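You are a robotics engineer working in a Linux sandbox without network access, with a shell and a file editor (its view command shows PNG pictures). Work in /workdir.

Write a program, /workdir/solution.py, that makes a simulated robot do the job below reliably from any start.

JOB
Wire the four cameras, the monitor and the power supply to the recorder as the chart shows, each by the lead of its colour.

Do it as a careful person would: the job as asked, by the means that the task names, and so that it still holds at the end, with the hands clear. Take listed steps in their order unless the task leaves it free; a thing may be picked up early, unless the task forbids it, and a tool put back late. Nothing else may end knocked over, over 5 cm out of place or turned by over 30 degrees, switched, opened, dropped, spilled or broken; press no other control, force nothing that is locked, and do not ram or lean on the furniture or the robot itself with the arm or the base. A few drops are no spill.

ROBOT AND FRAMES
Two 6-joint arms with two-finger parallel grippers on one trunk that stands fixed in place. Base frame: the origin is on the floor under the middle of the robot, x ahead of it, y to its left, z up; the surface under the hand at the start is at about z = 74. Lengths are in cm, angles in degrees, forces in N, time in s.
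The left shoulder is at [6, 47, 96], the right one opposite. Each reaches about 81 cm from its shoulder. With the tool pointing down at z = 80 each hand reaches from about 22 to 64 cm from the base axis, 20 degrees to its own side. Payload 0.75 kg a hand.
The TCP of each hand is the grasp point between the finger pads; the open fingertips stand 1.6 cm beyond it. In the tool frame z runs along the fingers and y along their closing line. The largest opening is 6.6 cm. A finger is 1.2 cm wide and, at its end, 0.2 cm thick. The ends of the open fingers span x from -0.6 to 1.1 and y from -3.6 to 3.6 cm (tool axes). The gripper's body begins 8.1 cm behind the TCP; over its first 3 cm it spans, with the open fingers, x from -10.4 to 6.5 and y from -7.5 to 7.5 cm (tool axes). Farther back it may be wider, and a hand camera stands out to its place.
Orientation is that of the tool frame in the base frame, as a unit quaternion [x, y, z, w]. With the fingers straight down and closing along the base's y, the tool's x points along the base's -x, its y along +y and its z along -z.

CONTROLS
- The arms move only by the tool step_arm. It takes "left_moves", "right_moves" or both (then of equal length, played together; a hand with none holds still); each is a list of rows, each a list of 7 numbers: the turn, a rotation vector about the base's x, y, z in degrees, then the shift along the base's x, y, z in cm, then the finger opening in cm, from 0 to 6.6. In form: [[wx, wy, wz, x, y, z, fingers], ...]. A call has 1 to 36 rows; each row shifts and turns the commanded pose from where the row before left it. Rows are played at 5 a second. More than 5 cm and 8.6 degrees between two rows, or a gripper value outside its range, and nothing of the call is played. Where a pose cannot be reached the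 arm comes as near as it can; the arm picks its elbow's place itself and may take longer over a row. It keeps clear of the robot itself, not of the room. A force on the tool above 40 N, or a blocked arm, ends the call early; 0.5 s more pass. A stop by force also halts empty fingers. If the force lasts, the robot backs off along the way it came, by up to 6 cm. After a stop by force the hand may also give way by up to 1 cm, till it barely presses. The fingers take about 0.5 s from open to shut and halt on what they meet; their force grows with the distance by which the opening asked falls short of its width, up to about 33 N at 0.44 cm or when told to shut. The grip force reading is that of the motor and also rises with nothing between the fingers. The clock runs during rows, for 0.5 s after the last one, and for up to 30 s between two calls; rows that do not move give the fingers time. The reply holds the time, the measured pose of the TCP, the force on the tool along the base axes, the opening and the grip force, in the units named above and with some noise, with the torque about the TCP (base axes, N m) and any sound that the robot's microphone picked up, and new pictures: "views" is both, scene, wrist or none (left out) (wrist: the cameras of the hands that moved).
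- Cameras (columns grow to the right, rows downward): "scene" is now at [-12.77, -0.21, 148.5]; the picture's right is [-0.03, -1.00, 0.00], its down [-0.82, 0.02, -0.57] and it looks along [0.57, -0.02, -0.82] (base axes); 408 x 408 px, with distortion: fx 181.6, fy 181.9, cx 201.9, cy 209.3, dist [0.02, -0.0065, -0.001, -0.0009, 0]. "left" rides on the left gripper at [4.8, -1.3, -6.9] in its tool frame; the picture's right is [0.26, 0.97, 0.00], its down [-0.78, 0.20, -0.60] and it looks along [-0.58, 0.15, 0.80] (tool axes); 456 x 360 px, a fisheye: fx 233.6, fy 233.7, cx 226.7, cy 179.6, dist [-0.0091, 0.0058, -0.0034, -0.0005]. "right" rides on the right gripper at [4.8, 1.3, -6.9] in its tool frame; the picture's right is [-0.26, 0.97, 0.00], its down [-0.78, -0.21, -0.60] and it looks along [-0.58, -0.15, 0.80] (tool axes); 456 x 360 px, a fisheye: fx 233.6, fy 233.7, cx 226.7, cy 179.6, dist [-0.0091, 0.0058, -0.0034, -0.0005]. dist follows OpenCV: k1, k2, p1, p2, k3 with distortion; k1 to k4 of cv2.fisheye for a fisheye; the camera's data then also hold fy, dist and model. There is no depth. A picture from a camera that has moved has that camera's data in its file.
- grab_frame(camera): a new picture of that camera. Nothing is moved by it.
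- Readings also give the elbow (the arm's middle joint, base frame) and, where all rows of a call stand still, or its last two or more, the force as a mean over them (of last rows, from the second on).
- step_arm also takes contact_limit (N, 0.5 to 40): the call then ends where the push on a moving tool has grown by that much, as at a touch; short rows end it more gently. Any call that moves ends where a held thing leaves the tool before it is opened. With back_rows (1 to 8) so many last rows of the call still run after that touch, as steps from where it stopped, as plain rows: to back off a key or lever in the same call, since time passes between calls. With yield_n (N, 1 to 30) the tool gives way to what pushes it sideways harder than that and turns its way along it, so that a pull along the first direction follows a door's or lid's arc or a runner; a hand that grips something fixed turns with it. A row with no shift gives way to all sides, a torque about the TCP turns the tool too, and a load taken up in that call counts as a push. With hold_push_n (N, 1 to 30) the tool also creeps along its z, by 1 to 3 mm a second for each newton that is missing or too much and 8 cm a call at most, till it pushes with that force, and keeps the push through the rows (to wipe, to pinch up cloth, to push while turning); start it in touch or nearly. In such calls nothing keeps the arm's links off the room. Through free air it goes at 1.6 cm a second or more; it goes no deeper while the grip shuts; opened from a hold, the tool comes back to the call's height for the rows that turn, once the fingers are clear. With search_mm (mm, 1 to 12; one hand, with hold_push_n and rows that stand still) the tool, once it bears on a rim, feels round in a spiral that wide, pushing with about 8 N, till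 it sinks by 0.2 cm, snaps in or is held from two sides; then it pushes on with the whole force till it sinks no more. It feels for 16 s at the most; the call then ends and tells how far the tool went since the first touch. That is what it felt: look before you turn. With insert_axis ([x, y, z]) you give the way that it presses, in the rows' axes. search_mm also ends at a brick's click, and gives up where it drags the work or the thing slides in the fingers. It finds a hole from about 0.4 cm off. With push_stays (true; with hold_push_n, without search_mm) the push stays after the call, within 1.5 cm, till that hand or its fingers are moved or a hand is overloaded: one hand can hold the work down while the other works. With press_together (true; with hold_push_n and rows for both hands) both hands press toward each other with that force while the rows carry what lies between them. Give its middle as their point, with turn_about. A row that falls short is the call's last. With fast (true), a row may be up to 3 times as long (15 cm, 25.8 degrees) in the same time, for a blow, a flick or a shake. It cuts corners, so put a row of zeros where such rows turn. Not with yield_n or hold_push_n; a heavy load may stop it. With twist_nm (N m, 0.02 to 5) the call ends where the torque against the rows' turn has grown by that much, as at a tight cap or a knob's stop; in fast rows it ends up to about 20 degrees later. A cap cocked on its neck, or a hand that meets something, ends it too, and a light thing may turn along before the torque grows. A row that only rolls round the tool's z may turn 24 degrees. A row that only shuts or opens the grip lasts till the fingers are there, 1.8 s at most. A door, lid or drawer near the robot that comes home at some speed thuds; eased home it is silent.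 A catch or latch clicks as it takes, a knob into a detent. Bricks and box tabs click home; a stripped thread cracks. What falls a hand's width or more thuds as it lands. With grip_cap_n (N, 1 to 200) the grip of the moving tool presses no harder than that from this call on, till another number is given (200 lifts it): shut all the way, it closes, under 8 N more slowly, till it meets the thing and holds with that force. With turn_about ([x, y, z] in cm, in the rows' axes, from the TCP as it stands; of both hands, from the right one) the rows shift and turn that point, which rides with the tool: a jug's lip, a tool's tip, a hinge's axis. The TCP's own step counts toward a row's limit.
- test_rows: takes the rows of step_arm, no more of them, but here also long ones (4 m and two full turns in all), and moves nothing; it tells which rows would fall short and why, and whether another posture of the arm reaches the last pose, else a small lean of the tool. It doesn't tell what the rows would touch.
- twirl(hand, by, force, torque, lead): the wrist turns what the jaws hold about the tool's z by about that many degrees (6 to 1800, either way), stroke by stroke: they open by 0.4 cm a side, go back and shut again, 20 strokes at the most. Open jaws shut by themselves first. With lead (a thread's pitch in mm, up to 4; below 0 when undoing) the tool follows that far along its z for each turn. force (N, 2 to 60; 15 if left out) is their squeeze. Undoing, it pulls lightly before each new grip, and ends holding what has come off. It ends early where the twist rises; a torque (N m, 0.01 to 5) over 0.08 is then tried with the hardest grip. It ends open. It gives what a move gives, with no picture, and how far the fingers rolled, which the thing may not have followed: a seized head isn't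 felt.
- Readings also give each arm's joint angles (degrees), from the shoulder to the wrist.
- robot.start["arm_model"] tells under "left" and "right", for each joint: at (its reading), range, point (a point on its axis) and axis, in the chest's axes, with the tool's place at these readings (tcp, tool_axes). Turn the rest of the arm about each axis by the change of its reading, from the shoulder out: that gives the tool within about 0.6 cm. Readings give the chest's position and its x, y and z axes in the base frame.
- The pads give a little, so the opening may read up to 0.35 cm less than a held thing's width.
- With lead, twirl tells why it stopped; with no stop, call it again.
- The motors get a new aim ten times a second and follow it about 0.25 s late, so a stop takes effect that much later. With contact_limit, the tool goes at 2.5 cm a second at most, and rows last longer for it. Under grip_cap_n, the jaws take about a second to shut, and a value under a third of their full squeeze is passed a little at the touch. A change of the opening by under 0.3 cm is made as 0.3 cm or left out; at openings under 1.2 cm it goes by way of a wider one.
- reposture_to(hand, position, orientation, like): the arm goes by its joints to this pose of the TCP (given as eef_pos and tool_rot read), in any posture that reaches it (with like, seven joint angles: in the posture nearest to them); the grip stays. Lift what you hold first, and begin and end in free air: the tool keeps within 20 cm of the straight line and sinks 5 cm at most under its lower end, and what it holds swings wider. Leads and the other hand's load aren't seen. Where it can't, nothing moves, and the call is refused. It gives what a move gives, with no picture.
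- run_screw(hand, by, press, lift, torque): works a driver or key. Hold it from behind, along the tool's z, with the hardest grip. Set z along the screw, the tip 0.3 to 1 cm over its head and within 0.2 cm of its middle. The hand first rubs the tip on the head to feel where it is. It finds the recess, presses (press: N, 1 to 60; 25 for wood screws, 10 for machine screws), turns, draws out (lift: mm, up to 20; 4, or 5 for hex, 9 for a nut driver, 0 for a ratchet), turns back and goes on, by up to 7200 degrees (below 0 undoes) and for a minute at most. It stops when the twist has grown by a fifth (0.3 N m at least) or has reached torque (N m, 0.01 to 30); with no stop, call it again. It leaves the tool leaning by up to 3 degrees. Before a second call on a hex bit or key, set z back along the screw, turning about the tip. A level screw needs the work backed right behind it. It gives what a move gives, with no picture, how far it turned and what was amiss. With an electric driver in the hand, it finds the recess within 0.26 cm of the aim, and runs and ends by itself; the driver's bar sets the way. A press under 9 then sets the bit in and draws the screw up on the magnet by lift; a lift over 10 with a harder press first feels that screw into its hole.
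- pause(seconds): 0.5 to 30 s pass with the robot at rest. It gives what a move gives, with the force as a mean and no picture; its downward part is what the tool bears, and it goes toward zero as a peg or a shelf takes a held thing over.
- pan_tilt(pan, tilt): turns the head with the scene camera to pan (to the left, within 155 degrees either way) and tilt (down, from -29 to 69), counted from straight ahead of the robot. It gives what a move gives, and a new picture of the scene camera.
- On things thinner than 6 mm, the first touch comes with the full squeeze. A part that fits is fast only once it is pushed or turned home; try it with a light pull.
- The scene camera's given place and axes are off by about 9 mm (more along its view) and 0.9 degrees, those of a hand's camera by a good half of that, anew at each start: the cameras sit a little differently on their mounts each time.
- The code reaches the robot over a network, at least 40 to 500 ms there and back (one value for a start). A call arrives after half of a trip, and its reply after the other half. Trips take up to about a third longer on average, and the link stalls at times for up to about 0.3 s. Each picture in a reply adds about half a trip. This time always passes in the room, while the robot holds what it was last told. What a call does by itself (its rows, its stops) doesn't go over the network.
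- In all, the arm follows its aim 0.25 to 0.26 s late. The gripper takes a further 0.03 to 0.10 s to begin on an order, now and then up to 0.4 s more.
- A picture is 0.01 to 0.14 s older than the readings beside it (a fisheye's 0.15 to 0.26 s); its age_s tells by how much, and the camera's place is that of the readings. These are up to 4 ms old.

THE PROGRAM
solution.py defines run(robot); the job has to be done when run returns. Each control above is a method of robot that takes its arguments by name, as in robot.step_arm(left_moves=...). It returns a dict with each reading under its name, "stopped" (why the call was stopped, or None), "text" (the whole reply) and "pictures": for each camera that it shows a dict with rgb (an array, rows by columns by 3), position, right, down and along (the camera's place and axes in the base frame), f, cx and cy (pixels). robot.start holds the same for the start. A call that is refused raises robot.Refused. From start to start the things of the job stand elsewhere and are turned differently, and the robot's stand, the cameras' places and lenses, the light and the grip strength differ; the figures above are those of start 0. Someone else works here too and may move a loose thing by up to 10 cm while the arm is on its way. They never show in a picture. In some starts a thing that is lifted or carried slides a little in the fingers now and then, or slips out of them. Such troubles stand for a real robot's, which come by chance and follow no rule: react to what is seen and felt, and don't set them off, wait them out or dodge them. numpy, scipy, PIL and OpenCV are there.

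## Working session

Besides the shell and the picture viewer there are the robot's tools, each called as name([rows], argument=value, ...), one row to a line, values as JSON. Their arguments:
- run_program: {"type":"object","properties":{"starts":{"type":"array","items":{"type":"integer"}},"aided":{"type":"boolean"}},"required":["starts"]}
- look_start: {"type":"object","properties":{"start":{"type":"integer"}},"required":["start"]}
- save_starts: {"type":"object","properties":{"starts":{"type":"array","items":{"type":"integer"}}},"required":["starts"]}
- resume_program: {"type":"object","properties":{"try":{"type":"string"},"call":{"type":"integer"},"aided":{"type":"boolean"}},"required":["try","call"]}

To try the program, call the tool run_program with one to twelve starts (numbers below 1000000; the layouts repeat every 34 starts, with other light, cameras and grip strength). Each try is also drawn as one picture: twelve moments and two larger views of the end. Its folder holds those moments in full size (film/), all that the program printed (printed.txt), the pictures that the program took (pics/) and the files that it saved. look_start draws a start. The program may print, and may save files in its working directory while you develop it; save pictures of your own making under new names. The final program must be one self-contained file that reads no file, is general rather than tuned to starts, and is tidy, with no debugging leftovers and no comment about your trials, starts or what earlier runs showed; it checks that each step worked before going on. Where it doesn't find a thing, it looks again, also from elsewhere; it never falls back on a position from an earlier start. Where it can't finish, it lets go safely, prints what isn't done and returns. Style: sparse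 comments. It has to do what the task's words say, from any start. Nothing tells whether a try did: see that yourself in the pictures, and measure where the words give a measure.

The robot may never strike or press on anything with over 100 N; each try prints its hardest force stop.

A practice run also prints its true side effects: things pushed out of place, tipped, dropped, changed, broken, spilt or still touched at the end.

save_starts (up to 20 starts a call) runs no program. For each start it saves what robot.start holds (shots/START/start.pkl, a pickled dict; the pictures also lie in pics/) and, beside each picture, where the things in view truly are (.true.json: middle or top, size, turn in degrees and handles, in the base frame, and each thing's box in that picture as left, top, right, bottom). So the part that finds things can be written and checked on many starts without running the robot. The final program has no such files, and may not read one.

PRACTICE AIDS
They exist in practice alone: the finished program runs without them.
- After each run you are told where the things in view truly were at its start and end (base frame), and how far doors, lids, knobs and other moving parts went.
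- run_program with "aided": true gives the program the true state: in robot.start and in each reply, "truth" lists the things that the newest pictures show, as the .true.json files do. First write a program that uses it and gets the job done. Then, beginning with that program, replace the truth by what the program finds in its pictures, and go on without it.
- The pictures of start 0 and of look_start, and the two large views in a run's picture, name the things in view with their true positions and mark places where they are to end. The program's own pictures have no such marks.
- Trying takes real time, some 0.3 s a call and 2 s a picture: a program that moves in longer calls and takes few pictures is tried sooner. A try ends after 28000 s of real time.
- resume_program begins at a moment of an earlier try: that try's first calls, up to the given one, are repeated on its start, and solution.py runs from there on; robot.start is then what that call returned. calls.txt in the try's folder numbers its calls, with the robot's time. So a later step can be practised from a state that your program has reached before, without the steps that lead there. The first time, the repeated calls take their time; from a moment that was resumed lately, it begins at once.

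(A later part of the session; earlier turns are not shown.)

```bash
cd /workdir && cat src/7_job*
```

```text
# ---------------------------------------------------------------- the job

WIRING = {'green': ('CAM B', 'CH 1'), 'red': ('CAM A', 'CH 2'), 'blue': ('CAM D', 'CH 3'), 'yellow': ('CAM C', 'CH 4'),
          'black': ('supply', '48 V'), 'white': ('monitor', 'VIDEO')}
STIFFNESS = np.array([1.2, 4.5, 4.5, .65, .9, .4])
# force, and the yaw and rise by which the plug is rocked
PUSHES = ((8, 0, 0), (14, 0, 0), (19, 0, 0), (22, 0, 3), (24, -3, 0), (26, 3, 0), (28, 0, -3), (32, 0, 4), (36, -3, 1), (40, 3, 1))
TIME_LIMIT = 3000


class Held:
    """A plug in a hand; H is its pose in the tool's frame."""

    def __init__(self, arm, colour, G):
        self.arm, self.colour, self.shape, self.width = arm, colour, SHAPES[KINDS[colour]], arm.width
        self.aim = arm.read
        H = inv(arm.tool) @ G
        ahead = H[:3, 0] * (1, 0, 1) / norm(H[::2, 0])
        self.H = pose(H[:3, 3] * (1, 0, 1), np.c_[ahead, (0, 1, 0), np.cross(ahead, (0, 1, 0))])
        # A grip wider than the boot holds it askew.
        skew = np.degrees(max(0, arm.width - self.shape.boot[1] - .02) / self.shape.boot[2]) * 1.5
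        self.H = self.H @ facing(roll=np.clip(wrap(angles(inv(self.H) @ H)[2], 180), -skew, skew))

    @property
    def pose(self):
        return self.arm.tool @ self.H

    @property
    def gone(self):
        return self.arm.width < self.width - .35

    @property
    def tip(self):
        return mapped(self.pose, (self.shape.reach, 0, 0))

    def check(self):
        if self.gone:
            raise Trouble('the %s plug slipped out' % self.colour)

    def carry(self, *targets, **options):
        self.arm.move(*(T @ inv(self.H) for T in targets), **options)
        self.aim = self.arm.read
        self.check()

    def refit(self, trust=1.):
        """Looks how the plug sits in the fingers. Gives how far its tip is from where it was taken to be; None if unclear."""
        view, tip = self.arm.look(), self.tip
        seen, shows = gripped_sighting(view, self.colour, self.pose, trust)
        if shows > 4 and (seen.filled > .3 or self.colour == 'white' and seen.spilt < .35):
            self.H = inv(self.arm.tool) @ seen.T
            return norm(self.tip - tip)

    def fit_for(self, port, seated):
        """Whether it is held well enough to be pushed home."""
        x, _, z = mapped(inv(self.H), (.4, 0, 1.53))
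        T = home_pose(port) @ inv(self.H)
        return -1.2 < x < .8 and z < .2 and clearance(T, self.width + 1, seated) > .05 and self.arm.strain(T) < 4.5

    def joints(self, tip, force=0., sway=0., rock=(0, 0)):
        """Joint aims for the tip at a point, pushing along the ports' axis: the joints are soft, so their give is added."""
        arm, calibration = self.arm, self.arm.rig.calibration
        plug = facing(tip, *rock) @ pose((-self.shape.reach, 0, 0))
        wrist = pose((0, 0, -WRIST), turn((-np.degrees(sway / WRIST), 0, 0))) @ pose((0, 0, WRIST))
        q = calibration.joints(arm.name, nudged(plug @ inv(self.H) @ wrist, -arm.bias), arm.q)
        if q is None:
            raise Trouble('the %s hand cannot reach' % arm.name)
        push = force * calibration.parts(arm.name)[0][:3, 0]
        tool, J = arm.chain.forward(q, True)
        lever = tool[:3, :3] @ self.H[:3, 3] / 100
        return q + (J[:3].T @ push * 1.8 / np.pi + J[3:].T @ np.cross(lever, push)) / STIFFNESS

    def steer(self, route):
        """Plays joint aims from the last aim on, which in contact is not where the arm stands."""
        stopped = self.arm.play(self.arm.rows(route, 0, self.aim))['stopped']
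        self.aim = self.arm.read if stopped else self.arm.chain.forward(route[-1])
        self.check()
        return not stopped

    def enter(self, port):
        """Rests the tip on the face above the port and slides it down, swaying, till it drops into the hole."""
        y = PORTS[port][1]
        spot = np.array([0, y, PORT_Z + .6])
        self.steer([self.joints(spot - (back, 0, 0), force) for back, force in ((1, 0), (.6, 0), (.3, 0), (0, 1), (0, 3), (0, 3), (0, 3))])
        # Swaying frees the joints' friction, and the tip then creeps away from the shoulder.
        face, spot = min(self.tip[0], .1), spot + (spot - self.tip) * (0, 1, 1) + (.1, .4 * self.arm.side, -.15)
        middle, drop = 0, .15
        for _ in range(9):
            if self.tip[0] > face + .2 or self.tip[2] < PORT_Z - .45:
                break
            self.steer([self.joints(spot - (0, 0, drop * i / 9), 3, middle + .6 * np.sin(i * np.pi / 3)) for i in range(1, 10)])
            miss = self.tip[1] - y - .1
            spot, middle = spot - (0, 0, drop), np.clip(middle - .8 * miss, -.8, .8)
            drop = .18 if abs(miss) < .4 and self.tip[0] < face + .1 else .05
        return self.tip[0] > face + .15

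    def push_home(self):
        """Pushes harder and harder, rocking the plug a little, until it snaps in. Gives whether it did."""
        # The hole's lead-in has pivoted the plug between the fingers by as much as the hand is off in height.
        self.H = self.H @ facing(rise=np.clip(np.degrees((PORT_Z - self.tip[2]) / self.shape.reach), -4, 4))
        rig, trim, start = self.arm.rig, 0, self.tip
        snaps = rig.snaps
        for force, *rock in PUSHES:
            if self.steer([self.joints(self.tip, force * share, 0, rock) + trim for share in (.8, 1, 1, 1)]):
                trim = trim + .6 * (self.joints(self.tip, 0, 0, rock) - self.arm.q)
            if rig.snaps > snaps or norm((self.tip - start)[1:]) > .6 or self.tip[0] > self.shape.tip[0] + .4:
                break
        self.steer([self.joints(self.tip, 1)] * 2)
        return rig.snaps > snaps

    def draw_out(self):
        for force in (8, 14, 19, 24, 29):
            if self.tip[0] > -.2 and self.tip[2] > PORT_Z - 1:
                self.steer([self.joints(self.tip - (.6, 0, 0), -force * share) for share in (.8, 1, 1, .5, 0)])

    def inside(self, port):
        return self.tip[0] > .1 and norm(self.tip[1:] - (PORTS[port][1], PORT_Z)) < .7


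class Job:
    def __init__(self, rig, wiring):
        self.rig, self.wiring, self.planner = rig, wiring, Planner(rig.arms, wiring)
        self.seated, self.plans = self.planner.seated, self.planner.plans
        self.active, self.view, self.on_side = None, None, False
        self.doubtful, self.expected, self.order = set(), {}, list(wiring)

    def use(self, arm):
        """Only one hand is over the table at a time."""
        if self.active not in (None, arm):
            self.rig.park(self.active)
        self.active = arm

    def look_from(self, places, grip=6.6):
        """A view from the easiest of the (cost, arm, pose) places."""
        _, arm, T = min(places, key=lambda p: p[0] + p[1].strain(p[2]) + 1.5 * (p[1] is not self.active))
        self.use(arm)
        arm.go(arm.raised(), T, grip=grip, within=2, rest=2)
        self.view = arm.look()
        return self.view

    # ---- finding plugs

    def survey(self, x, y):
        """Looks down on the table near x, y and brings the plans up to date."""
        x, y = np.clip(x - 3, -20, -10), np.clip(y, -26, 26)
        view = self.look_from([(shift / 5, arm, hand_pose((x, y + arm.side * shift, 17), 0, -10))
                               for arm in self.rig.arms for shift in (0, 5, 10, 15)])
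        plans, seen = plan_view(view)
        for colour, plan in self.plans.items():
            plan[seen] = plans[colour][seen]
        return view, plans

    def side(self, colour, port):
        """1 for the left one of a lead's two ports, -1 for the right one."""
        return np.sign(PORTS[port][1] - np.mean([PORTS[p][1] for p in self.wiring[colour]]))

    def fitness(self, colour, port, G):
        """Above zero for a plug that is the lead's right end for the port."""
        if self.planner.anchors(colour):
            return norm(G[:3, 3] - self.planner.anchors(colour)[0]) - 5
        return self.side(colour, port) * (G[1, 3] + 40 * G[1, 0])

    def find(self, colour, port):
        """The loose plug for the port, freshly seen, or None."""
        side, fitness = self.side(colour, port), lambda G: self.fitness(colour, port, G)
        known = [G[:2, 3] for G in sorted(boot_candidates(self.plans[colour], colour), key=fitness) if fitness(G) > 0]
        x, y = self.expected.pop(colour, known[-1] if known else (-14, 20 * side))
        places = [(x, y)] + sorted(itertools.product((-7, -18), (-25, -9, 9, 25)), key=lambda p: abs(p[1] - y) - abs(p[0] - x) / 2)
        checks = 3
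        while places:
            place = places.pop(0)
            view, plans = self.survey(*place)
            found = [seen for seen in loose_plugs(view, colour, plans[colour]) if fitness(seen.T) > 0]
            if found:
                seen = max(found, key=lambda seen: fitness(seen.T) + 100 * seen.score)
                if seen.score > .82 or norm(seen.T[:2, 3] - place) < 4 or not checks:
                    return seen.T
                places.insert(0, seen.T[:2, 3])
                checks -= 1

    def inspect(self, colour, port):
        """The pose of the plug that is in the port, or None."""
        home, y = home_pose(port), PORTS[port][1]
        for shift, x, z in ((None, 0, 0), (0, -6, 8), (2.5, -4, 9), (-2.5, -8, 7)):
            if shift is not None:
                self.look_from([(abs(pitch - 22) / 20, arm, hand_pose((x, y + shift, z), 0, pitch))
                                for arm in self.rig.arms for pitch in (10, 22, 34)])
            elif self.view is None or norm(self.view.T[:3, 3] - home[:3, 3]) > 19:
                continue
            seen = best_sighting(self.view, colour, [home, shifted(home, (-.6, 0, 0))], (.22, .08, .08, 1.5, 2, 2))
            if seen.plausible and seen.match > .65 and (shift is not None or self.is_home(seen.T, port)):
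                return seen.T

    def is_home(self, G, port):
        return G is not None and home_pose(port)[0, 3] - G[0, 3] < .3

    # ---- handling

    def take(self, grasp, G, correct):
        """Comes down on G in steps, correcting it from each look, and shuts the fingers."""
        arm, via = grasp.arm, [shifted(grasp.tool(G), (0, 0, TRAVEL_Z - max(G[2, 3], 1)))]
        self.use(arm)
        self.view = None
        for height in (5, 1.8):
            arm.go(*via, shifted(grasp.tool(G), (0, 0, height)), grip=max(grasp.opening, grasp.width + 1.6), rest=2, within=.6)
            G, via = correct(arm.look(), G), []
            if clearance(grasp.tool(G), grasp.opening, self.seated) < -.1 or arm.strain(grasp.tool(G), grasp.opening) == np.inf:
                raise Trouble('there is no room for the hand')
        if arm.grip - grasp.opening > .35:
            arm.set_grip(grasp.opening)
        arm.go(grasp.tool(G), stride=.6, within=.17, tries=2)
        arm.set_grip(0)
        return G

    def spot_plug(self, colour, view, G):
        seen = loose_sighting(view, colour, G)
        near = [seen] if seen.score > .6 else loose_plugs(view, colour, plan_view(view)[0][colour])
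        near = [seen.T for seen in near if norm(seen.T[:2, 3] - G[:2, 3]) < 3 and seen.T[:3, 0] @ G[:3, 0] > .8]
        if not near:
            raise Trouble('the %s plug is not where it seemed to be' % colour)
        return near[0]

    def spot_cord(self, colour, view, C):
        plan = plan_view(view)[0][colour] * (norm(GRID - C[:3, 3], axis=2) < 5)
        near = [(along_sight(view, P[:3, 3], .3), angles(P)[0]) for P in cord_points(plan, .5)]
        p, yaw = min(near, key=lambda n: norm(n[0] - C[:3, 3]), default=(np.full(3, np.inf), 0))
        if norm(p - C[:3, 3]) > 2:
            raise Trouble('the %s lead is not where it seemed to be' % colour)
        return facing(p, angles(C)[0] + wrap(yaw - angles(C)[0], 180))

    def pick(self, colour, G, grasp):
        def correct(view, G):
            G = self.spot_plug(colour, view, G)
            options = [(skew + .3 * (lean != grasp.lean), lean) for skew, lean in leans_for(colour, rolled(G, colour, 9))]
            grasp.lean, = cheapest(options, lambda _, lean: (grasp.effort(G, self.seated, lean), [lean]), 9) or [grasp.lean]
            return G

        _, width, height = SHAPES[KINDS[colour]].boot
        G = self.take(grasp, G, correct)
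        if abs(grasp.arm.width - width) > .16:
            self.on_side = abs(grasp.arm.width - height) < .08
            raise Trouble('the grip on the %s plug is %.2f cm wide' % (colour, grasp.arm.width))
        return Held(grasp.arm, colour, G)

    def let_go(self, arm, opening):
        arm.set_grip(opening)
        T = arm.tool
        arm.go(shifted(T, (0, 0, 2.5)), shifted(T, (-2 * (T[0, 3] > -6), 0, max(3, TRAVEL_Z - 1 - T[2, 3]))), within=2, stride=2)

    def cord_end(self, colour, port):
        """Where a lead whose plug is not in sight leaves the table or ends, facing outwards."""
        points = cord_points(self.plans[colour])
        if not points:
            raise Trouble('the %s lead is not in sight' % colour)
        C = max(points, key=lambda C: self.fitness(colour, port, pose(C[:3, 3])) + 10 * (not on_table(C[:3, 3], 3) and C[0, 3] < -3))
        nearby = np.mean([P[:3, 3] for P in points if norm(P[:3, 3] - C[:3, 3]) < 12], 0)
        return C @ facing(yaw=180 * ((C[:3, 3] - nearby) @ C[:3, 0] < 0))

    def shift(self, colour, G, port):
        """Takes the lead behind its plug and lays the plug down flat in a free place. Without G it pulls the cord's end in."""
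        seen, planner = G is not None, self.planner
        G = G if seen else self.cord_end(colour, port)
        plan = planner.relocation(colour, G, port, 90 if self.on_side else rolled(G, colour, 20) * seen, seen)
        if plan is None:
            raise Trouble('no hand can take the %s lead to a free place' % colour)
        grasp, C, spot, target = plan
        arm = grasp.arm
        planner.failed.append(grasp.kind)
        planner.failed_places.append(C[:2, 3])
        self.take(grasp, C, lambda view, P: (self.spot_plug if C is G else self.spot_cord)(colour, view, P))
        if not .25 < arm.width < .9:
            raise Trouble('the grip on the %s lead is %.2f cm wide' % (colour, arm.width))
        planner.failed.pop()
        self.plans[colour][:], self.expected[colour], self.on_side = 0, spot[:2, 3], False
        way = (target - arm.tool)[:3, 3] * (1, 1, 0)
        way *= min(1, 2 / (norm(way) + 1e-6))
        arm.move(shifted(arm.tool, way + (0, 0, .6)), shifted(arm.tool, way + (0, 0, 3)), shifted(target, (0, 0, 3)), stride=1.5)
        arm.move(shifted(target, (0, 0, .4)), stride=1.5)
        self.let_go(arm, 2.2)

    def lift(self, held):
        """A pose above the plug, a little towards its cord and clear of the devices."""
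        T = held.pose @ pose((-1, 0, 0))
        if T[0, 3] > -4 and T[2, 3] > 2.8:
            return shifted(T, (-3, 0, 0))
        return pose((min(T[0, 3], max(T[0, 3] - 2, -6)), T[1, 3], 6.5), T[:3, :3])

    def lay(self, held, port):
        """Puts a plug down before the port; farther back its stiff cord would push other leads off the table."""
        arm, y = held.arm, PORTS[port][1]
        reached = lambda S: arm.strain(S @ inv(held.H)) < 5 and clearance(S @ inv(held.H), 3, self.seated) > 0
        spots = self.planner.free_spots(held.colour, port, (-8, y), np.sign(y) * np.array([0, 30]) * (1 if abs(y) > 10 else -1))
        spot = next((S for S in spots if reached(S) and all(abs(S[1, 3] - PORTS[p][1]) > 2.5 or S[0, 3] < -13 for p in self.seated)), None)
        if spot is not None:
            self.expected[held.colour] = spot[:2, 3]
            held.carry(shifted(spot, (0, 0, 5)), stride=2)
            tips = mapped(spot @ inv(held.H), finger_points(held.width))[:, 2].min()
            held.carry(shifted(spot, (0, 0, .3 - min(tips, 0))), stride=2)
        self.let_go(arm, held.width + 1.5)

    def offer(self, held, port):
        """Brings the tip into the port's hole. The plug is first measured farther back, where only the table shows behind it."""
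        before = shifted(port_pose(port, 1.8), (0, 0, 1))
        back = facing(port_pose(port, 7)[:3, 3] + (0, 0, 2), rise=np.clip(18 - angles(inv(held.H) @ DOWN)[1], -15, 0))
        held.carry(self.lift(held), shifted(back, (0, 0, 1.5)), back, stride=2, rest=2)
        for _ in range(4):
            if held.refit() is None or not held.fit_for(port, self.seated):
                raise Trouble('the %s plug sits badly in the fingers' % held.colour)
            held.carry(before, stride=1.5, rest=2)
            if (held.refit(2.5) or 0) < .5 and norm(gap(held.pose, before) * (1, 1, .5, .1, .1, .1)) < 1.3:
                if held.enter(port):
                    return
                held.steer([held.joints(held.tip - (way, 0, 0)) for way in (1, 2, 2.5)])
            held.carry(back, stride=1.5, rest=2)
        raise Trouble('the %s plug does not go into %s' % (held.colour, port))

    def plug_in(self, held, port, stuck):
        """Only a snap shows that a plug is home. Without one it is drawn out and tried anew."""
        home = False
        if stuck:
            held.refit()
            home = held.push_home()
        for _ in range(3):
            if home:
                break
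            held.draw_out()
            if held.inside(port):
                break
            self.doubtful.discard(port)
            self.offer(held, port)
            self.doubtful.add(port)
            home = held.push_home()
        if home:
            self.doubtful.remove(port)
            self.seated.add(port)
        elif not held.inside(port):
            self.doubtful.remove(port)
            raise Trouble('the %s plug missed %s' % (held.colour, port))
        self.let_go(held.arm, held.width + 1.1)

    def expect_other_end(self, colour, G, port):
        """Notes where the lead's other end will be once this one is in its port."""
        others = [P[:2, 3] for P in boot_candidates(self.plans[colour], colour) if norm(P[:2, 3] - G[:2, 3]) > 15]
        other = others[0] if others else (G @ pose((-CORD_LENGTH, 0, 0)))[:2, 3]
        way = other - port_pose(port, 4)[:2, 3]
        self.expected[colour] = other - way * max(0, 1 - (CORD_LENGTH - 2) / norm(way))

    def advance(self, colour, port, misses):
        """Takes one plug to the port, or at least to a better place."""
        G = None
        if port in self.doubtful:
            G = self.inspect(colour, port)
            if G is None:
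                self.doubtful.remove(port)
        stuck = G is not None
        G = G if stuck else self.find(colour, port)
        easy = G is not None and not self.on_side and misses < 2
        grasp = self.planner.direct(colour, G, port, 9 + 20 * stuck) if easy or stuck else None
        if grasp is None:
            return self.shift(colour, G, port)
        self.planner.failed.append(grasp.kind)
        held = self.pick(colour, G, grasp)
        self.expect_other_end(colour, G, port)
        self.plans[colour][:] = 0
        try:
            self.plug_in(held, port, stuck)
        except Trouble:
            self.expected[colour] = held.pose[:2, 3]
            if not held.gone and not held.inside(port):
                self.lay(held, port)
            raise

    def recover(self):
        """Opens a hand that is down on the table or at a port, and lifts it."""
        arm = self.active
        try:
            if arm.grip == 0 or arm.tool[2, 3] < 8:
                self.let_go(arm, max(arm.width + 1, 2.4) if arm.grip == 0 else arm.grip)
        except Trouble as trouble:
            print(trouble)

    def connect(self, colour, port):
        self.planner.failed, self.planner.failed_places, self.on_side, misses = [], [], False, 0
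        for _ in range(8):
            if port in self.seated or self.rig.time > TIME_LIMIT:
                return
            try:
                self.advance(colour, port, misses)
                misses = 0
            except Trouble as trouble:
                print('%s: %s' % (port, trouble))
                self.recover()
                if misses and not cord_points(self.plans[colour]) and colour not in self.expected:
                    return
                misses = (misses + 1) % 4

    def check_all(self):
        """Looks at every plug that should be home and takes those that are not off the list."""
        colours = {port: colour for colour, ports in self.wiring.items() for port in ports}
        for port in sorted(self.seated, key=lambda port: -self.active.side * PORTS[port][1]):
            if not self.is_home(self.inspect(colours[port], port), port):
                self.seated.remove(port)
                self.doubtful.add(port)

    def prepare(self):
        for arm in self.rig.arms[::-1]:
            self.rig.park(arm)
        for arm in self.rig.arms:
            self.use(arm)
            self.rig.calibrate(arm)
            self.survey(-12, 20 * arm.side)
        nearness = lambda colour: max((C[0, 3] for C in cord_points(self.plans[colour])), default=-30)
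        self.order = sorted(self.wiring, key=nearness, reverse=True)

    def next_lead(self, waiting):
        """The lead to do next: a loose one that hangs over the table's edge comes first."""
        for y in (18 * self.active.side, -18 * self.active.side):
            self.survey(-17, y)
        for colour in waiting:
            points = [] if self.planner.anchors(colour) else cord_points(self.plans[colour], 1.1)
            if any(p[0] < -5 and not on_table(p, 1.1) for C in points for p in mapped(C, [(-1.5, 0, 0), (1.5, 0, 0)])):
                return colour
        return waiting[0]

    def work(self):
        for _ in range(3):
            waiting = [colour for colour in self.order if not self.seated.issuperset(self.wiring[colour])]
            while waiting and self.rig.time < TIME_LIMIT:
                colour = self.next_lead(waiting)
                waiting.remove(colour)
                for port in self.wiring[colour]:
                    self.connect(colour, port)
            self.check_all()
            if len(self.seated) == len(PORTS):
                break


def run(robot):
    job = None
    try:
        job = Job(Rig(robot), WIRING)
        job.prepare()
        job.work()
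    except Trouble as trouble:
        print('stopped:', trouble)
    if job and job.active:
        job.recover()
        try:
            job.rig.park(job.active, 6.6)
        except Trouble as trouble:
            print(trouble)
    missing = [port for port in PORTS if not job or port not in job.seated]
    print('not connected: ' + ', '.join(missing) if missing else 'all twelve plugs are home')
```

```bash
cd /workdir && cat src/1_geo* src/2_model* src/3_kin*
```

```text
"""Wires the cameras, the monitor and the supply to the recorder.

Lengths are in cm and angles in degrees. Poses are 4x4 matrices in the bench frame: its origin lies on
the table under the middle of the recorder's face, x points into the devices, y to the left, z up.
"""
import itertools

import cv2
import numpy as np
from numpy.linalg import inv, norm
from scipy.spatial.transform import Rotation

RNG = np.random.default_rng(0)
GREY = (1 / 3, 1 / 3, 1 / 3)


# ---------------------------------------------------------------- geometry

def turn(w):
    return cv2.Rodrigues(np.radians(np.array(w, float)))[0]


def pose(p=(0, 0, 0), R=np.eye(3)):
    T = np.eye(4)
    T[:3, :3], T[:3, 3] = R, p
    return T


def facing(p=(0, 0, 0), yaw=0., rise=0., roll=0.):
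    """Pose whose x axis points along yaw and rises by rise."""
    return pose(p, turn((0, 0, yaw)) @ turn((0, -rise, 0)) @ turn((roll, 0, 0)))


def angles(T):
    yaw, dip, roll = Rotation.from_matrix(T[:3, :3]).as_euler('ZYX', degrees=True)
    return np.array([yaw, -dip, roll])


def nudged(T, x):
    return pose(T[:3, 3] + x[:3], turn(x[3:]) @ T[:3, :3])


def shifted(T, d):
    return pose(T[:3, 3] + d, T[:3, :3])


def gap(A, B):
    """The nudge that takes A to B."""
    w = Rotation.from_matrix(B[:3, :3] @ A[:3, :3].T).as_rotvec(degrees=True)
    return np.r_[B[:3, 3] - A[:3, 3], w]


def mapped(T, P):
    return np.asarray(P, float) @ T[:3, :3].T + T[:3, 3]


def ramp(v, low, high):
    return np.clip((v - low) / (high - low), 0, 1)


def wrap(a, period=360):
    return (a + period / 2) % period - period / 2


def slopes(f, x, h=1e-3):
    f0 = f(x)
    return np.stack([(f(x + d) - f0) / h for d in np.eye(len(x)) * h], -1)


def sample(img, uv):
    flat = uv.reshape(-1, 2).astype(np.float32)
    grid = np.r_[flat, np.zeros((1024 - len(flat) % 1024, 2), np.float32)].reshape(-1, 1024, 2)
    out = cv2.remap(img, grid, None, cv2.INTER_LINEAR, borderMode=cv2.BORDER_CONSTANT)
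    return out.reshape((-1,) + img.shape[2:])[:len(flat)].reshape(uv.shape[:-1] + img.shape[2:])


class View:
    """A picture with its lens, its pose T and a mask of the pixels that show the scene."""

    def __init__(self, pic):
        self.rgb = pic['rgb'].astype(np.float32)
        u, _, vt = np.linalg.svd(np.array([pic['right'], pic['down'], pic['along']], float).T)
        self.stated = self.T = pose(pic['position'], u @ vt)
        self.f, self.c = np.array([pic['f'], pic['fy']]), np.array([pic['cx'], pic['cy']])
        self.k, self.fisheye = np.array(pic['dist'], float), pic['model'] == 'fisheye'
        h, w = self.rgb.shape[:2]
        y, x = np.mgrid[:h, :w]
        inside = (x > 1) & (y > 1) & (x < w - 2) & (y < h - 2)
        if self.fisheye:
            inside &= np.hypot(x - self.c[0], y - self.c[1]) < 1.02 * self.f[0]
        self.clear = inside.astype(np.float32)

    def pixels(self, Q):
        k = self.k
        if self.fisheye:
            r = np.hypot(Q[..., 0], Q[..., 1]) + 1e-12
            a = np.minimum(np.arctan2(r, Q[..., 2]), 1.6)
            a2 = a * a
            m = Q[..., :2] * (a * (1 + a2 * (k[0] + a2 * (k[1] + a2 * (k[2] + a2 * k[3])))) / r)[..., None]
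        else:
            x, y = (np.clip(Q[..., i] / np.maximum(Q[..., 2], 1e-6), -2, 2) for i in (0, 1))
            r2 = x * x + y * y
            g = 1 + r2 * (k[0] + r2 * (k[1] + r2 * k[4]))
            m = np.stack([x * g + 2 * k[2] * x * y + k[3] * (r2 + 2 * x * x),
                          y * g + k[2] * (r2 + 2 * y * y) + 2 * k[3] * x * y], -1)
        return m * self.f + self.c

    def project(self, P):
        return self.pixels(mapped(inv(self.T), P))

    def blank(self, P, margin=2):
        """Masks the outline of the points P (camera frame)."""
        hull = cv2.convexHull(np.round(self.pixels(P) * 8).astype(np.int32))
        cv2.fillConvexPoly(self.clear, hull, 0, shift=3)
        if margin:
            cv2.polylines(self.clear, [hull], True, 0, 2 * margin, shift=3)


# ---------------------------------------------------------------- fitting edge models to pictures
# An edge model has a row per sample: point, tangent, normal, and the mix of colours that rises along the normal.

def edge(a, b, normal, count, trim=.08, mix=GREY):
    a, b = np.array(a, float), np.array(b, float)
    s = np.linspace(trim, 1 - trim, count)
    return np.c_[a + s[:, None] * (b - a), np.tile(np.r_[(b - a) / norm(b - a), normal, mix], (count, 1))]


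def outline(y, z, w, h, sign, across, up, mix=GREY):
    """Edges of a rectangle in the plane x = 0; sign is 1 where it is darker than its ground."""
    rows = []
    for s in (-1, 1):
        rows.append(edge((0, y - w / 2, z + s * h / 2), (0, y + w / 2, z + s * h / 2), (0, 0, s * sign), across, .12, mix))
        rows.append(edge((0, y + s * w / 2, z - h / 2), (0, y + s * w / 2, z + h / 2), (0, s * sign, 0), up, .25, mix))
    return np.vstack(rows)


def carried(T, E):
    R = T[:3, :3].T
    return np.c_[mapped(T, E[:, :3]), E[:, 3:6] @ R, E[:, 6:9] @ R, E[:, 9:]]


def traces(view, E):
    """Pixels, tangents and normals in the picture of edges given in the camera frame."""
    uv = view.pixels(E[:, :3])
    t = view.pixels(E[:, :3] + .01 * E[:, 3:6]) - uv
    t /= norm(t, axis=1, keepdims=True) + 1e-12
    n = t[:, ::-1] * [1, -1]
    side = ((view.pixels(E[:, :3] + .01 * E[:, 6:9]) - uv) * n).sum(1)
    return uv, t, n * np.where(side < 0, -1, 1)[:, None]


def gradients(view, blur):
    """Picture gradients along columns and rows, per colour, with their size saturated."""
    soft = cv2.GaussianBlur(np.log(view.rgb + 14), (0, 0), blur)
    G = np.dstack([cv2.Sobel(soft, -1, 1, 0), cv2.Sobel(soft, -1, 0, 1)]) * blur / 8
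    return G * view.clear[..., None] / np.sqrt((G ** 2).sum(2, keepdims=True) / 3 + .05 ** 2)


def search(view, P, weights, features, to_camera, cov, count, power):
    """Random search for the nudge, within cov, that lays the points P on the features that their weights ask for."""
    best = np.zeros((1, len(cov)))
    keep = sample(view.clear, view.pixels(mapped(to_camera(best[0]), P))) > .5
    if keep.sum() < 12:
        return best[0]
    P, weights = P[keep], weights[keep].astype(np.float32)
    root, info = np.linalg.cholesky(cov), inv(cov)
    place = lambda x: view.pixels(mapped(to_camera(x), P))
    spread = np.median(norm(slopes(place, best[0]) @ root, axis=(1, 2)))
    while True:
        F, J = features(float(np.clip(spread / 4, 1, 4))), slopes(place, best[0])
        steps = RNG.normal(size=(count, len(cov))) @ root.T * spread / np.median(norm(J @ root, axis=(1, 2)))
        X = np.r_[best, best[RNG.integers(len(best), size=count)] + steps]
        U = place(best[0]) + np.tensordot(X - best[0], J, (1, 2))
        match = sum(np.einsum('ijk,jk->ij', sample(F[..., k:k + 3].copy(), U), weights[:, k:k + 3]) for k in (0, 3))
        score = (np.clip(match, 0, 1) ** power).sum(1) - .5 * ((X @ info) * X).sum(1)
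        best = X[np.argsort(-score)[:20]]
        if spread < 1.2:
            return best[0]
        spread /= 2


def peaks(strength, offsets, reach):
    """For each profile the offset of its best peak, near ones preferred, and whether it has one."""
    mid = strength[:, 1:-1]
    top = (mid >= strength[:, 2:]) & (mid > strength[:, :-2]) & (mid > 1)
    score = np.where(top, np.minimum(mid, 5) * np.exp(-.5 * (offsets[1:-1] / reach) ** 2), 0)
    i, j = np.arange(len(mid)), score.argmax(1) + 1
    a, b, c = strength[i, j - 1], strength[i, j], strength[i, j + 1]
    return offsets[j] + .25 * (a - c) / np.minimum(a - 2 * b + c, -1e-6), score.max(1) > 0


def profiles(img, uv, t, n, offsets):
    U = uv[:, None, None] + offsets[None, :, None, None] * n[:, None, None] + np.array([-1, 0, 1])[:, None] * t[:, None, None]
    return sample(img, U).mean(2)


def brightness_steps(view, E, uv, t, n, reach):
    s = np.arange(-reach - 1.5, reach + 1.51, .5)
    p = profiles(view.rgb, uv, t, n, s).mean(2)
    rise = p[:, 3:] + p[:, 2:-1] - p[:, 1:-2] - p[:, :-3]
    level = (p[:, 3:] + p[:, :-3]) / 2 + 12
    shift, found = peaks(rise / level.mean(1, keepdims=True) / .12, s[:-3] + .75, reach)
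    return shift, found & (profiles(view.clear, uv, t, n, s).min(1) > .9)


def refine(view, model, to_camera, x, cov, steps=brightness_steps, reaches=(3, 2, 1.5, 1.5), noise=.7):
    """Robust least squares on sub-pixel edges. Gives the nudge, its covariance, and which samples agree and show."""
    info = inv(cov)
    for reach in reaches:
        E = model(x) if callable(model) else model
        uv, t, n = traces(view, carried(to_camera(x), E))
        shift, found = steps(view, E, uv, t, n, reach)
        miss = lambda z: ((view.pixels(mapped(to_camera(z), E[:, :3])) - uv) * n).sum(1) - shift
        for _ in range(3):
            e, J = miss(x), slopes(miss, x)
            w = found / (1 + (e / (.3 * reach)) ** 2) / noise ** 2
            H = J.T @ (J * w[:, None]) + info
            x = x - np.linalg.solve(H, J.T @ (w * e) + info @ x)
    return x, inv(H), found & (abs(miss(x)) < 1), sample(view.clear, uv) > .9


def align(view, E, to_camera, cov, count=2500):
    """Finds edges whose contrast is known."""
    n = traces(view, carried(to_camera(np.zeros(6)), E))[2]
    weights = (n[:, :, None] * E[:, None, 9:]).reshape(-1, 6)
    x = search(view, E[:, :3], weights, lambda blur: gradients(view, blur), to_camera, cov, count, 3)
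    return refine(view, E, to_camera, x, cov)


# ---------------------------------------------------------------- shapes of the things

PORT_Z = 3.6
HOLES = {'network': (1.33, .94), 'video': (1.54, .59), 'power': (.62, .62)}
PORTS = {'monitor': ('video', 32.5), 'CAM A': ('network', 24.), 'CAM B': ('network', 16.5), 'VIDEO': ('video', 9.4),
         'CH 1': ('network', 5.4), 'CH 2': ('network', 1.8), 'CH 3': ('network', -1.8), 'CH 4': ('network', -5.4),
         '48 V': ('power', -9.4), 'CAM C': ('network', -16.5), 'CAM D': ('network', -24.), 'supply': ('power', -32.5)}
TABLE_FRONT, TABLE_SIDE, DEVICE_TOP = -27.9, 38.8, 6.27
CHART = facing((32.3, -.8, 15.82), rise=-20)
SWATCH_MIX = ((.33, .33, .33), (-.6, 0, 1.2), (.8, .6, -.8), (-.8, .7, .7), (1.1, -.8, .3))


def bench_edges():
    rows = []
    for kind, y in PORTS.values():
        if kind == 'power':
            a = np.arange(10) * np.pi / 5
            n = np.c_[0 * a, np.cos(a), np.sin(a)]
            rows.append(np.c_[(0, y, PORT_Z) + HOLES[kind][0] / 2 * n, np.cross((1, 0, 0), n), n, np.tile(GREY, (10, 1))])
        else:
            rows.append(outline(y, PORT_Z, *HOLES[kind], 1, 4, 3 if kind == 'network' else 2))
    rows += [outline(0, 3.515, 23.05, 5.06, -1, 24, 6), outline(32.5, 3.515, 6.41, 5.06, -1, 8, 6)]
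    for y, w, count in ((0, 23, 24), (32.3, 6.6, 8), (-32.3, 6.6, 8)):
        rows.append(edge((0, y - w / 2, 0), (0, y + w / 2, 0), (0, 0, -1), count))
    for y in (24, 16.5, -16.5, -24):
        rows.append(edge((0, y - 3, DEVICE_TOP), (0, y + 3, DEVICE_TOP), (0, 0, 1), 7))
    for i, mix in enumerate(SWATCH_MIX):
        rows.append(carried(CHART, outline(0, 3.6 * i, 16.32, 2.42, 1, 6, 2, mix)))
    for s in (-1, 1):
        rows.append(edge((TABLE_FRONT, s * TABLE_SIDE, 0), (0, s * TABLE_SIDE, 0), (0, -s, 0), 16))
    rows.append(edge((TABLE_FRONT, -TABLE_SIDE, 0), (TABLE_FRONT, TABLE_SIDE, 0), (1, 0, 0), 36))
    rows.append(edge((16.7, -11, 6.2), (16.7, 11, 6.2), (1, 0, 0), 12))
    return np.vstack(rows)


def finger_edges(width):
    a, b = (.88, -.02, 1.53), (-.09, -.02, 1.53)
    E = np.vstack([edge(b, (-1.73, .43, -3.06), (-1, -1, 0), 24, .035), edge(a, b, (0, 0, 1), 5, .2),
                   edge((.88, .2, 1.53), (1.61, 1.67, -2), (0, 1, 0), 20, .05)])
    E[:, 1] += width / 2
    return np.vstack([E, carried(np.diag([1., -1, 1, 1]), E)])


def solid(corners, count=6):
    """Points on all lines between the corners of a convex body."""
    corners = np.array(corners, float)
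    s = np.linspace(0, 1, count)[:, None]
    return np.unique(np.vstack([a + s * (b - a) for a, b in itertools.combinations(corners, 2)]).round(3), axis=0)


BENCH = bench_edges()
# Convex pieces of the finger on the tool's +y side, measured from its pad.
FINGER = [solid([(.88, 0, 1.53), (-.09, 0, 1.53), (.88, .22, 1.53), (-.09, .22, 1.53),
                 (2, .55, -3.9), (-2.06, .52, -4), (2, 2.5, -3.9), (-2.06, 2.5, -4)]),
          solid([(x, y, z) for x in (-2.3, 2.1) for y in (.55, 3.7) for z in (-3.6, -6.5)])]
# The whole hand, roughly: a finger's two outer edges, the rails with the camera, and the box round the body.
WEDGE = np.vstack([np.linspace(tip, root, 24) for tip, root in
                   (((.88, .25, 1.53), (2.9, 4.25, -8.1)), ((-.09, .25, 1.53), (-3.5, 4.25, -8.1)))])
RAILS = np.vstack([solid(list(itertools.product(*spans)), 5) for spans in
                   (((-3, 3), (-7.5, 7.5), (-8.1, -11.1)), ((3, 6.5), (-3.5, 3.5), (-7, -11.1)))])
BODY = solid(list(itertools.product((-10.4, 6.5), (-7.5, 7.5), (-8.1, -11.1))), 4)


def finger_points(opening):
    P = WEDGE + (0, opening / 2, 0)
    return np.vstack([P, P * (1, -1, 1)])


# ---------------------------------------------------------------- kinematics and calibration

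HANDS = ('left', 'right')
DOWN = pose(R=np.diag([-1., 1, -1]))


class Chain:
    """An arm's six joints, in the base frame."""

    def __init__(self, start, hand):
        model = start['arm_model'][hand]
        chest = pose(start['chest position'], np.array(start['chest axes'], float).T)
        self.used = [i for i, axis in enumerate(model['axis']) if any(axis)]
        self.at, self.range, axes, points = (np.array(model[k], float)[self.used] for k in ('at', 'range', 'axis', 'point'))
        self.axes = axes / norm(axes, axis=1, keepdims=True) @ chest[:3, :3].T
        self.points = mapped(chest, points)
        u, _, vt = np.linalg.svd(np.array(model['tool_axes'], float).T)
        self.tool = chest @ pose(model['tcp'], u @ vt)

    def forward(self, q, jacobian=False):
        R, p, axes, points = np.eye(3), np.zeros(3), [], []
        for angle, axis, point in zip(q - self.at, self.axes, self.points):
            axes.append(R @ axis)
            points.append(R @ point + p)
            step = turn(axis * angle)
            R, p = R @ step, p + R @ (point - step @ point)
        T = pose(p, R) @ self.tool
        if not jacobian:
            return T
        return T, np.c_[np.cross(axes, T[:3, 3] - np.array(points)) * np.pi / 180, axes].T

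    def solve(self, target, q):
        """Joint angles near q for the target, or None."""
        scale = np.array([1, 1, 1, .3, .3, .3])
        for _ in range(40):
            T, J = self.forward(q, True)
            e, J = gap(T, target) * scale, J * scale[:, None]
            if norm(e) < .004:
                return q
            step = J.T @ np.linalg.solve(J @ J.T + 2e-5 * np.eye(6), e)
            q = q + step * min(1, 25 / abs(step).max())
        return None


class Calibration:
    """Kalman filter for the bench's pose in the base frame and for the offsets of both arms' joints."""

    JOINT_SD = (2, 1.5, 1.5, 3.5, 3, 3.5)
    LOOSE = np.diag(np.array([.12, .12, .12, .35, .35, .35]) ** 2)

    def __init__(self, start, bench):
        self.chains = {hand: Chain(start, hand) for hand in HANDS}
        self.first_guess = bench
        self.state = np.zeros(18)
        self.cov = np.diag(np.r_[1.5, 1.5, .4, .2, .2, 1, self.JOINT_SD, self.JOINT_SD] ** 2)

    def parts(self, hand, state=None):
        state = self.state if state is None else state
        return nudged(self.first_guess, state[:6]), state[6:].reshape(2, 6)[HANDS.index(hand)]

    def tool(self, hand, q, read, state=None):
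        """True pose of the tool on the bench, from the joint and pose readings."""
        bench, offsets = self.parts(hand, state)
        chain = self.chains[hand]
        return inv(bench) @ chain.forward(q + offsets) @ inv(chain.forward(q)) @ read

    def joints(self, hand, T, q):
        """Joint readings near q that bring the tool to T on the bench, or None."""
        bench, offsets = self.parts(hand)
        q = self.chains[hand].solve(bench @ T, q + offsets)
        return None if q is None else q - offsets

    def fit(self, view, hand, q, read, mount):
        """Places a hand's view by the bench's edges and learns from it. Gives the tool's pose and the edges found."""
        guess = self.tool(hand, q, read)
        J = slopes(lambda s: gap(guess, self.tool(hand, q, read, s)), self.state)
        prior = J @ self.cov @ J.T + self.LOOSE
        to_camera = lambda x: inv(nudged(guess, x) @ mount)
        sight = (guess @ mount)[:3, 3] - BENCH[:, :3]
        edges = BENCH[(BENCH[:, 0] < 0) | (-sight[:, 0] > .25 * norm(sight, axis=1))]
        x, cov, agree, shown = align(view, edges, to_camera, prior)
        info, unsure = inv(prior), np.trace(prior[3:, 3:]) > 4
        needed = max(70, .65 * shown.sum(), min(120, .82 * shown.sum())) if unsure else max(25, .45 * shown.sum())
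        if agree.sum() < needed or x @ info @ x > 30:
            return guess, 0
        gain = self.cov @ J.T @ info
        self.state = self.state + gain @ x
        self.cov = self.cov - gain @ (prior - cov) @ gain.T
        return nudged(guess, x), int(agree.sum())


def find_mount(views, stated):
    """The camera's true pose on the tool, from the fingers' edges in (view, opening) pairs; None if they don't fit."""
    prior = np.diag(np.array([.45, .35, .45, .35, .35, .35]) ** 2)
    to_camera = lambda x: inv(nudged(stated, x))
    fits = []
    for view, width in views:
        E = finger_edges(width)
        x, cov, agree, _ = align(view, E, to_camera, prior, 4000)
        fits.append((agree.sum(), x, inv(cov)))
    most, best, _ = max(fits, key=lambda f: f[0])
    fits = [f for f in fits if norm(f[1][:3] - best[:3]) < .3]
    H = sum(f[2] for f in fits) - (len(fits) - 1) * inv(prior)
    return nudged(stated, np.linalg.solve(H, sum(f[2] @ f[1] for f in fits))) if most >= 45 else None


def mask_fingers(view, mount, width):
    for piece, side in itertools.product(FINGER, (1, -1)):
        view.blank(mapped(inv(mount), (piece + (0, width / 2, 0)) * (1, side, 1)))


def find_bench(view):
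    """Rough pose of the bench from the head's picture, by the coloured bars of the chart; None if it isn't there."""
    tint = view.rgb / (view.rgb.sum(2, keepdims=True) + 30)
    tint = tint - tint.mean(2, keepdims=True)
    x, y = np.meshgrid(np.arange(30, 70, .5), np.arange(-30, 30, .5))
    origins = np.stack([x, y, np.full_like(x, 74)], -1).reshape(-1, 1, 3)
    bars = np.array([[(0, s, 3.6 * i) for s in (-7.4, -6.5, -5.6, 5.6, 6.5, 7.4)] for i in range(1, 5)])
    beyond = bars[:, [0, -1]] * (1, 9.1 / 7.4, 1)
    colour = lambda P: norm(sample(tint, view.project(origins + mapped(CHART, P.reshape(-1, 3)))), axis=2)
    score = np.minimum(colour(bars), .15).reshape(len(origins), 4, -1).mean(2).min(1) - colour(beyond).mean(1)
    if score.max() < .02:
        return None
    guess = pose(origins[score.argmax(), 0])
    prior = np.diag(np.array([2, 1, 1, .7, .7, 1]) ** 2)
    to_camera = lambda z: inv(view.T) @ nudged(guess, z)
    z, _, agree, _ = align(view, BENCH, to_camera, prior)
    return facing(guess[:3, 3] + (z[0], z[1], 0), z[5] / 2) if agree.sum() > 100 else None
```

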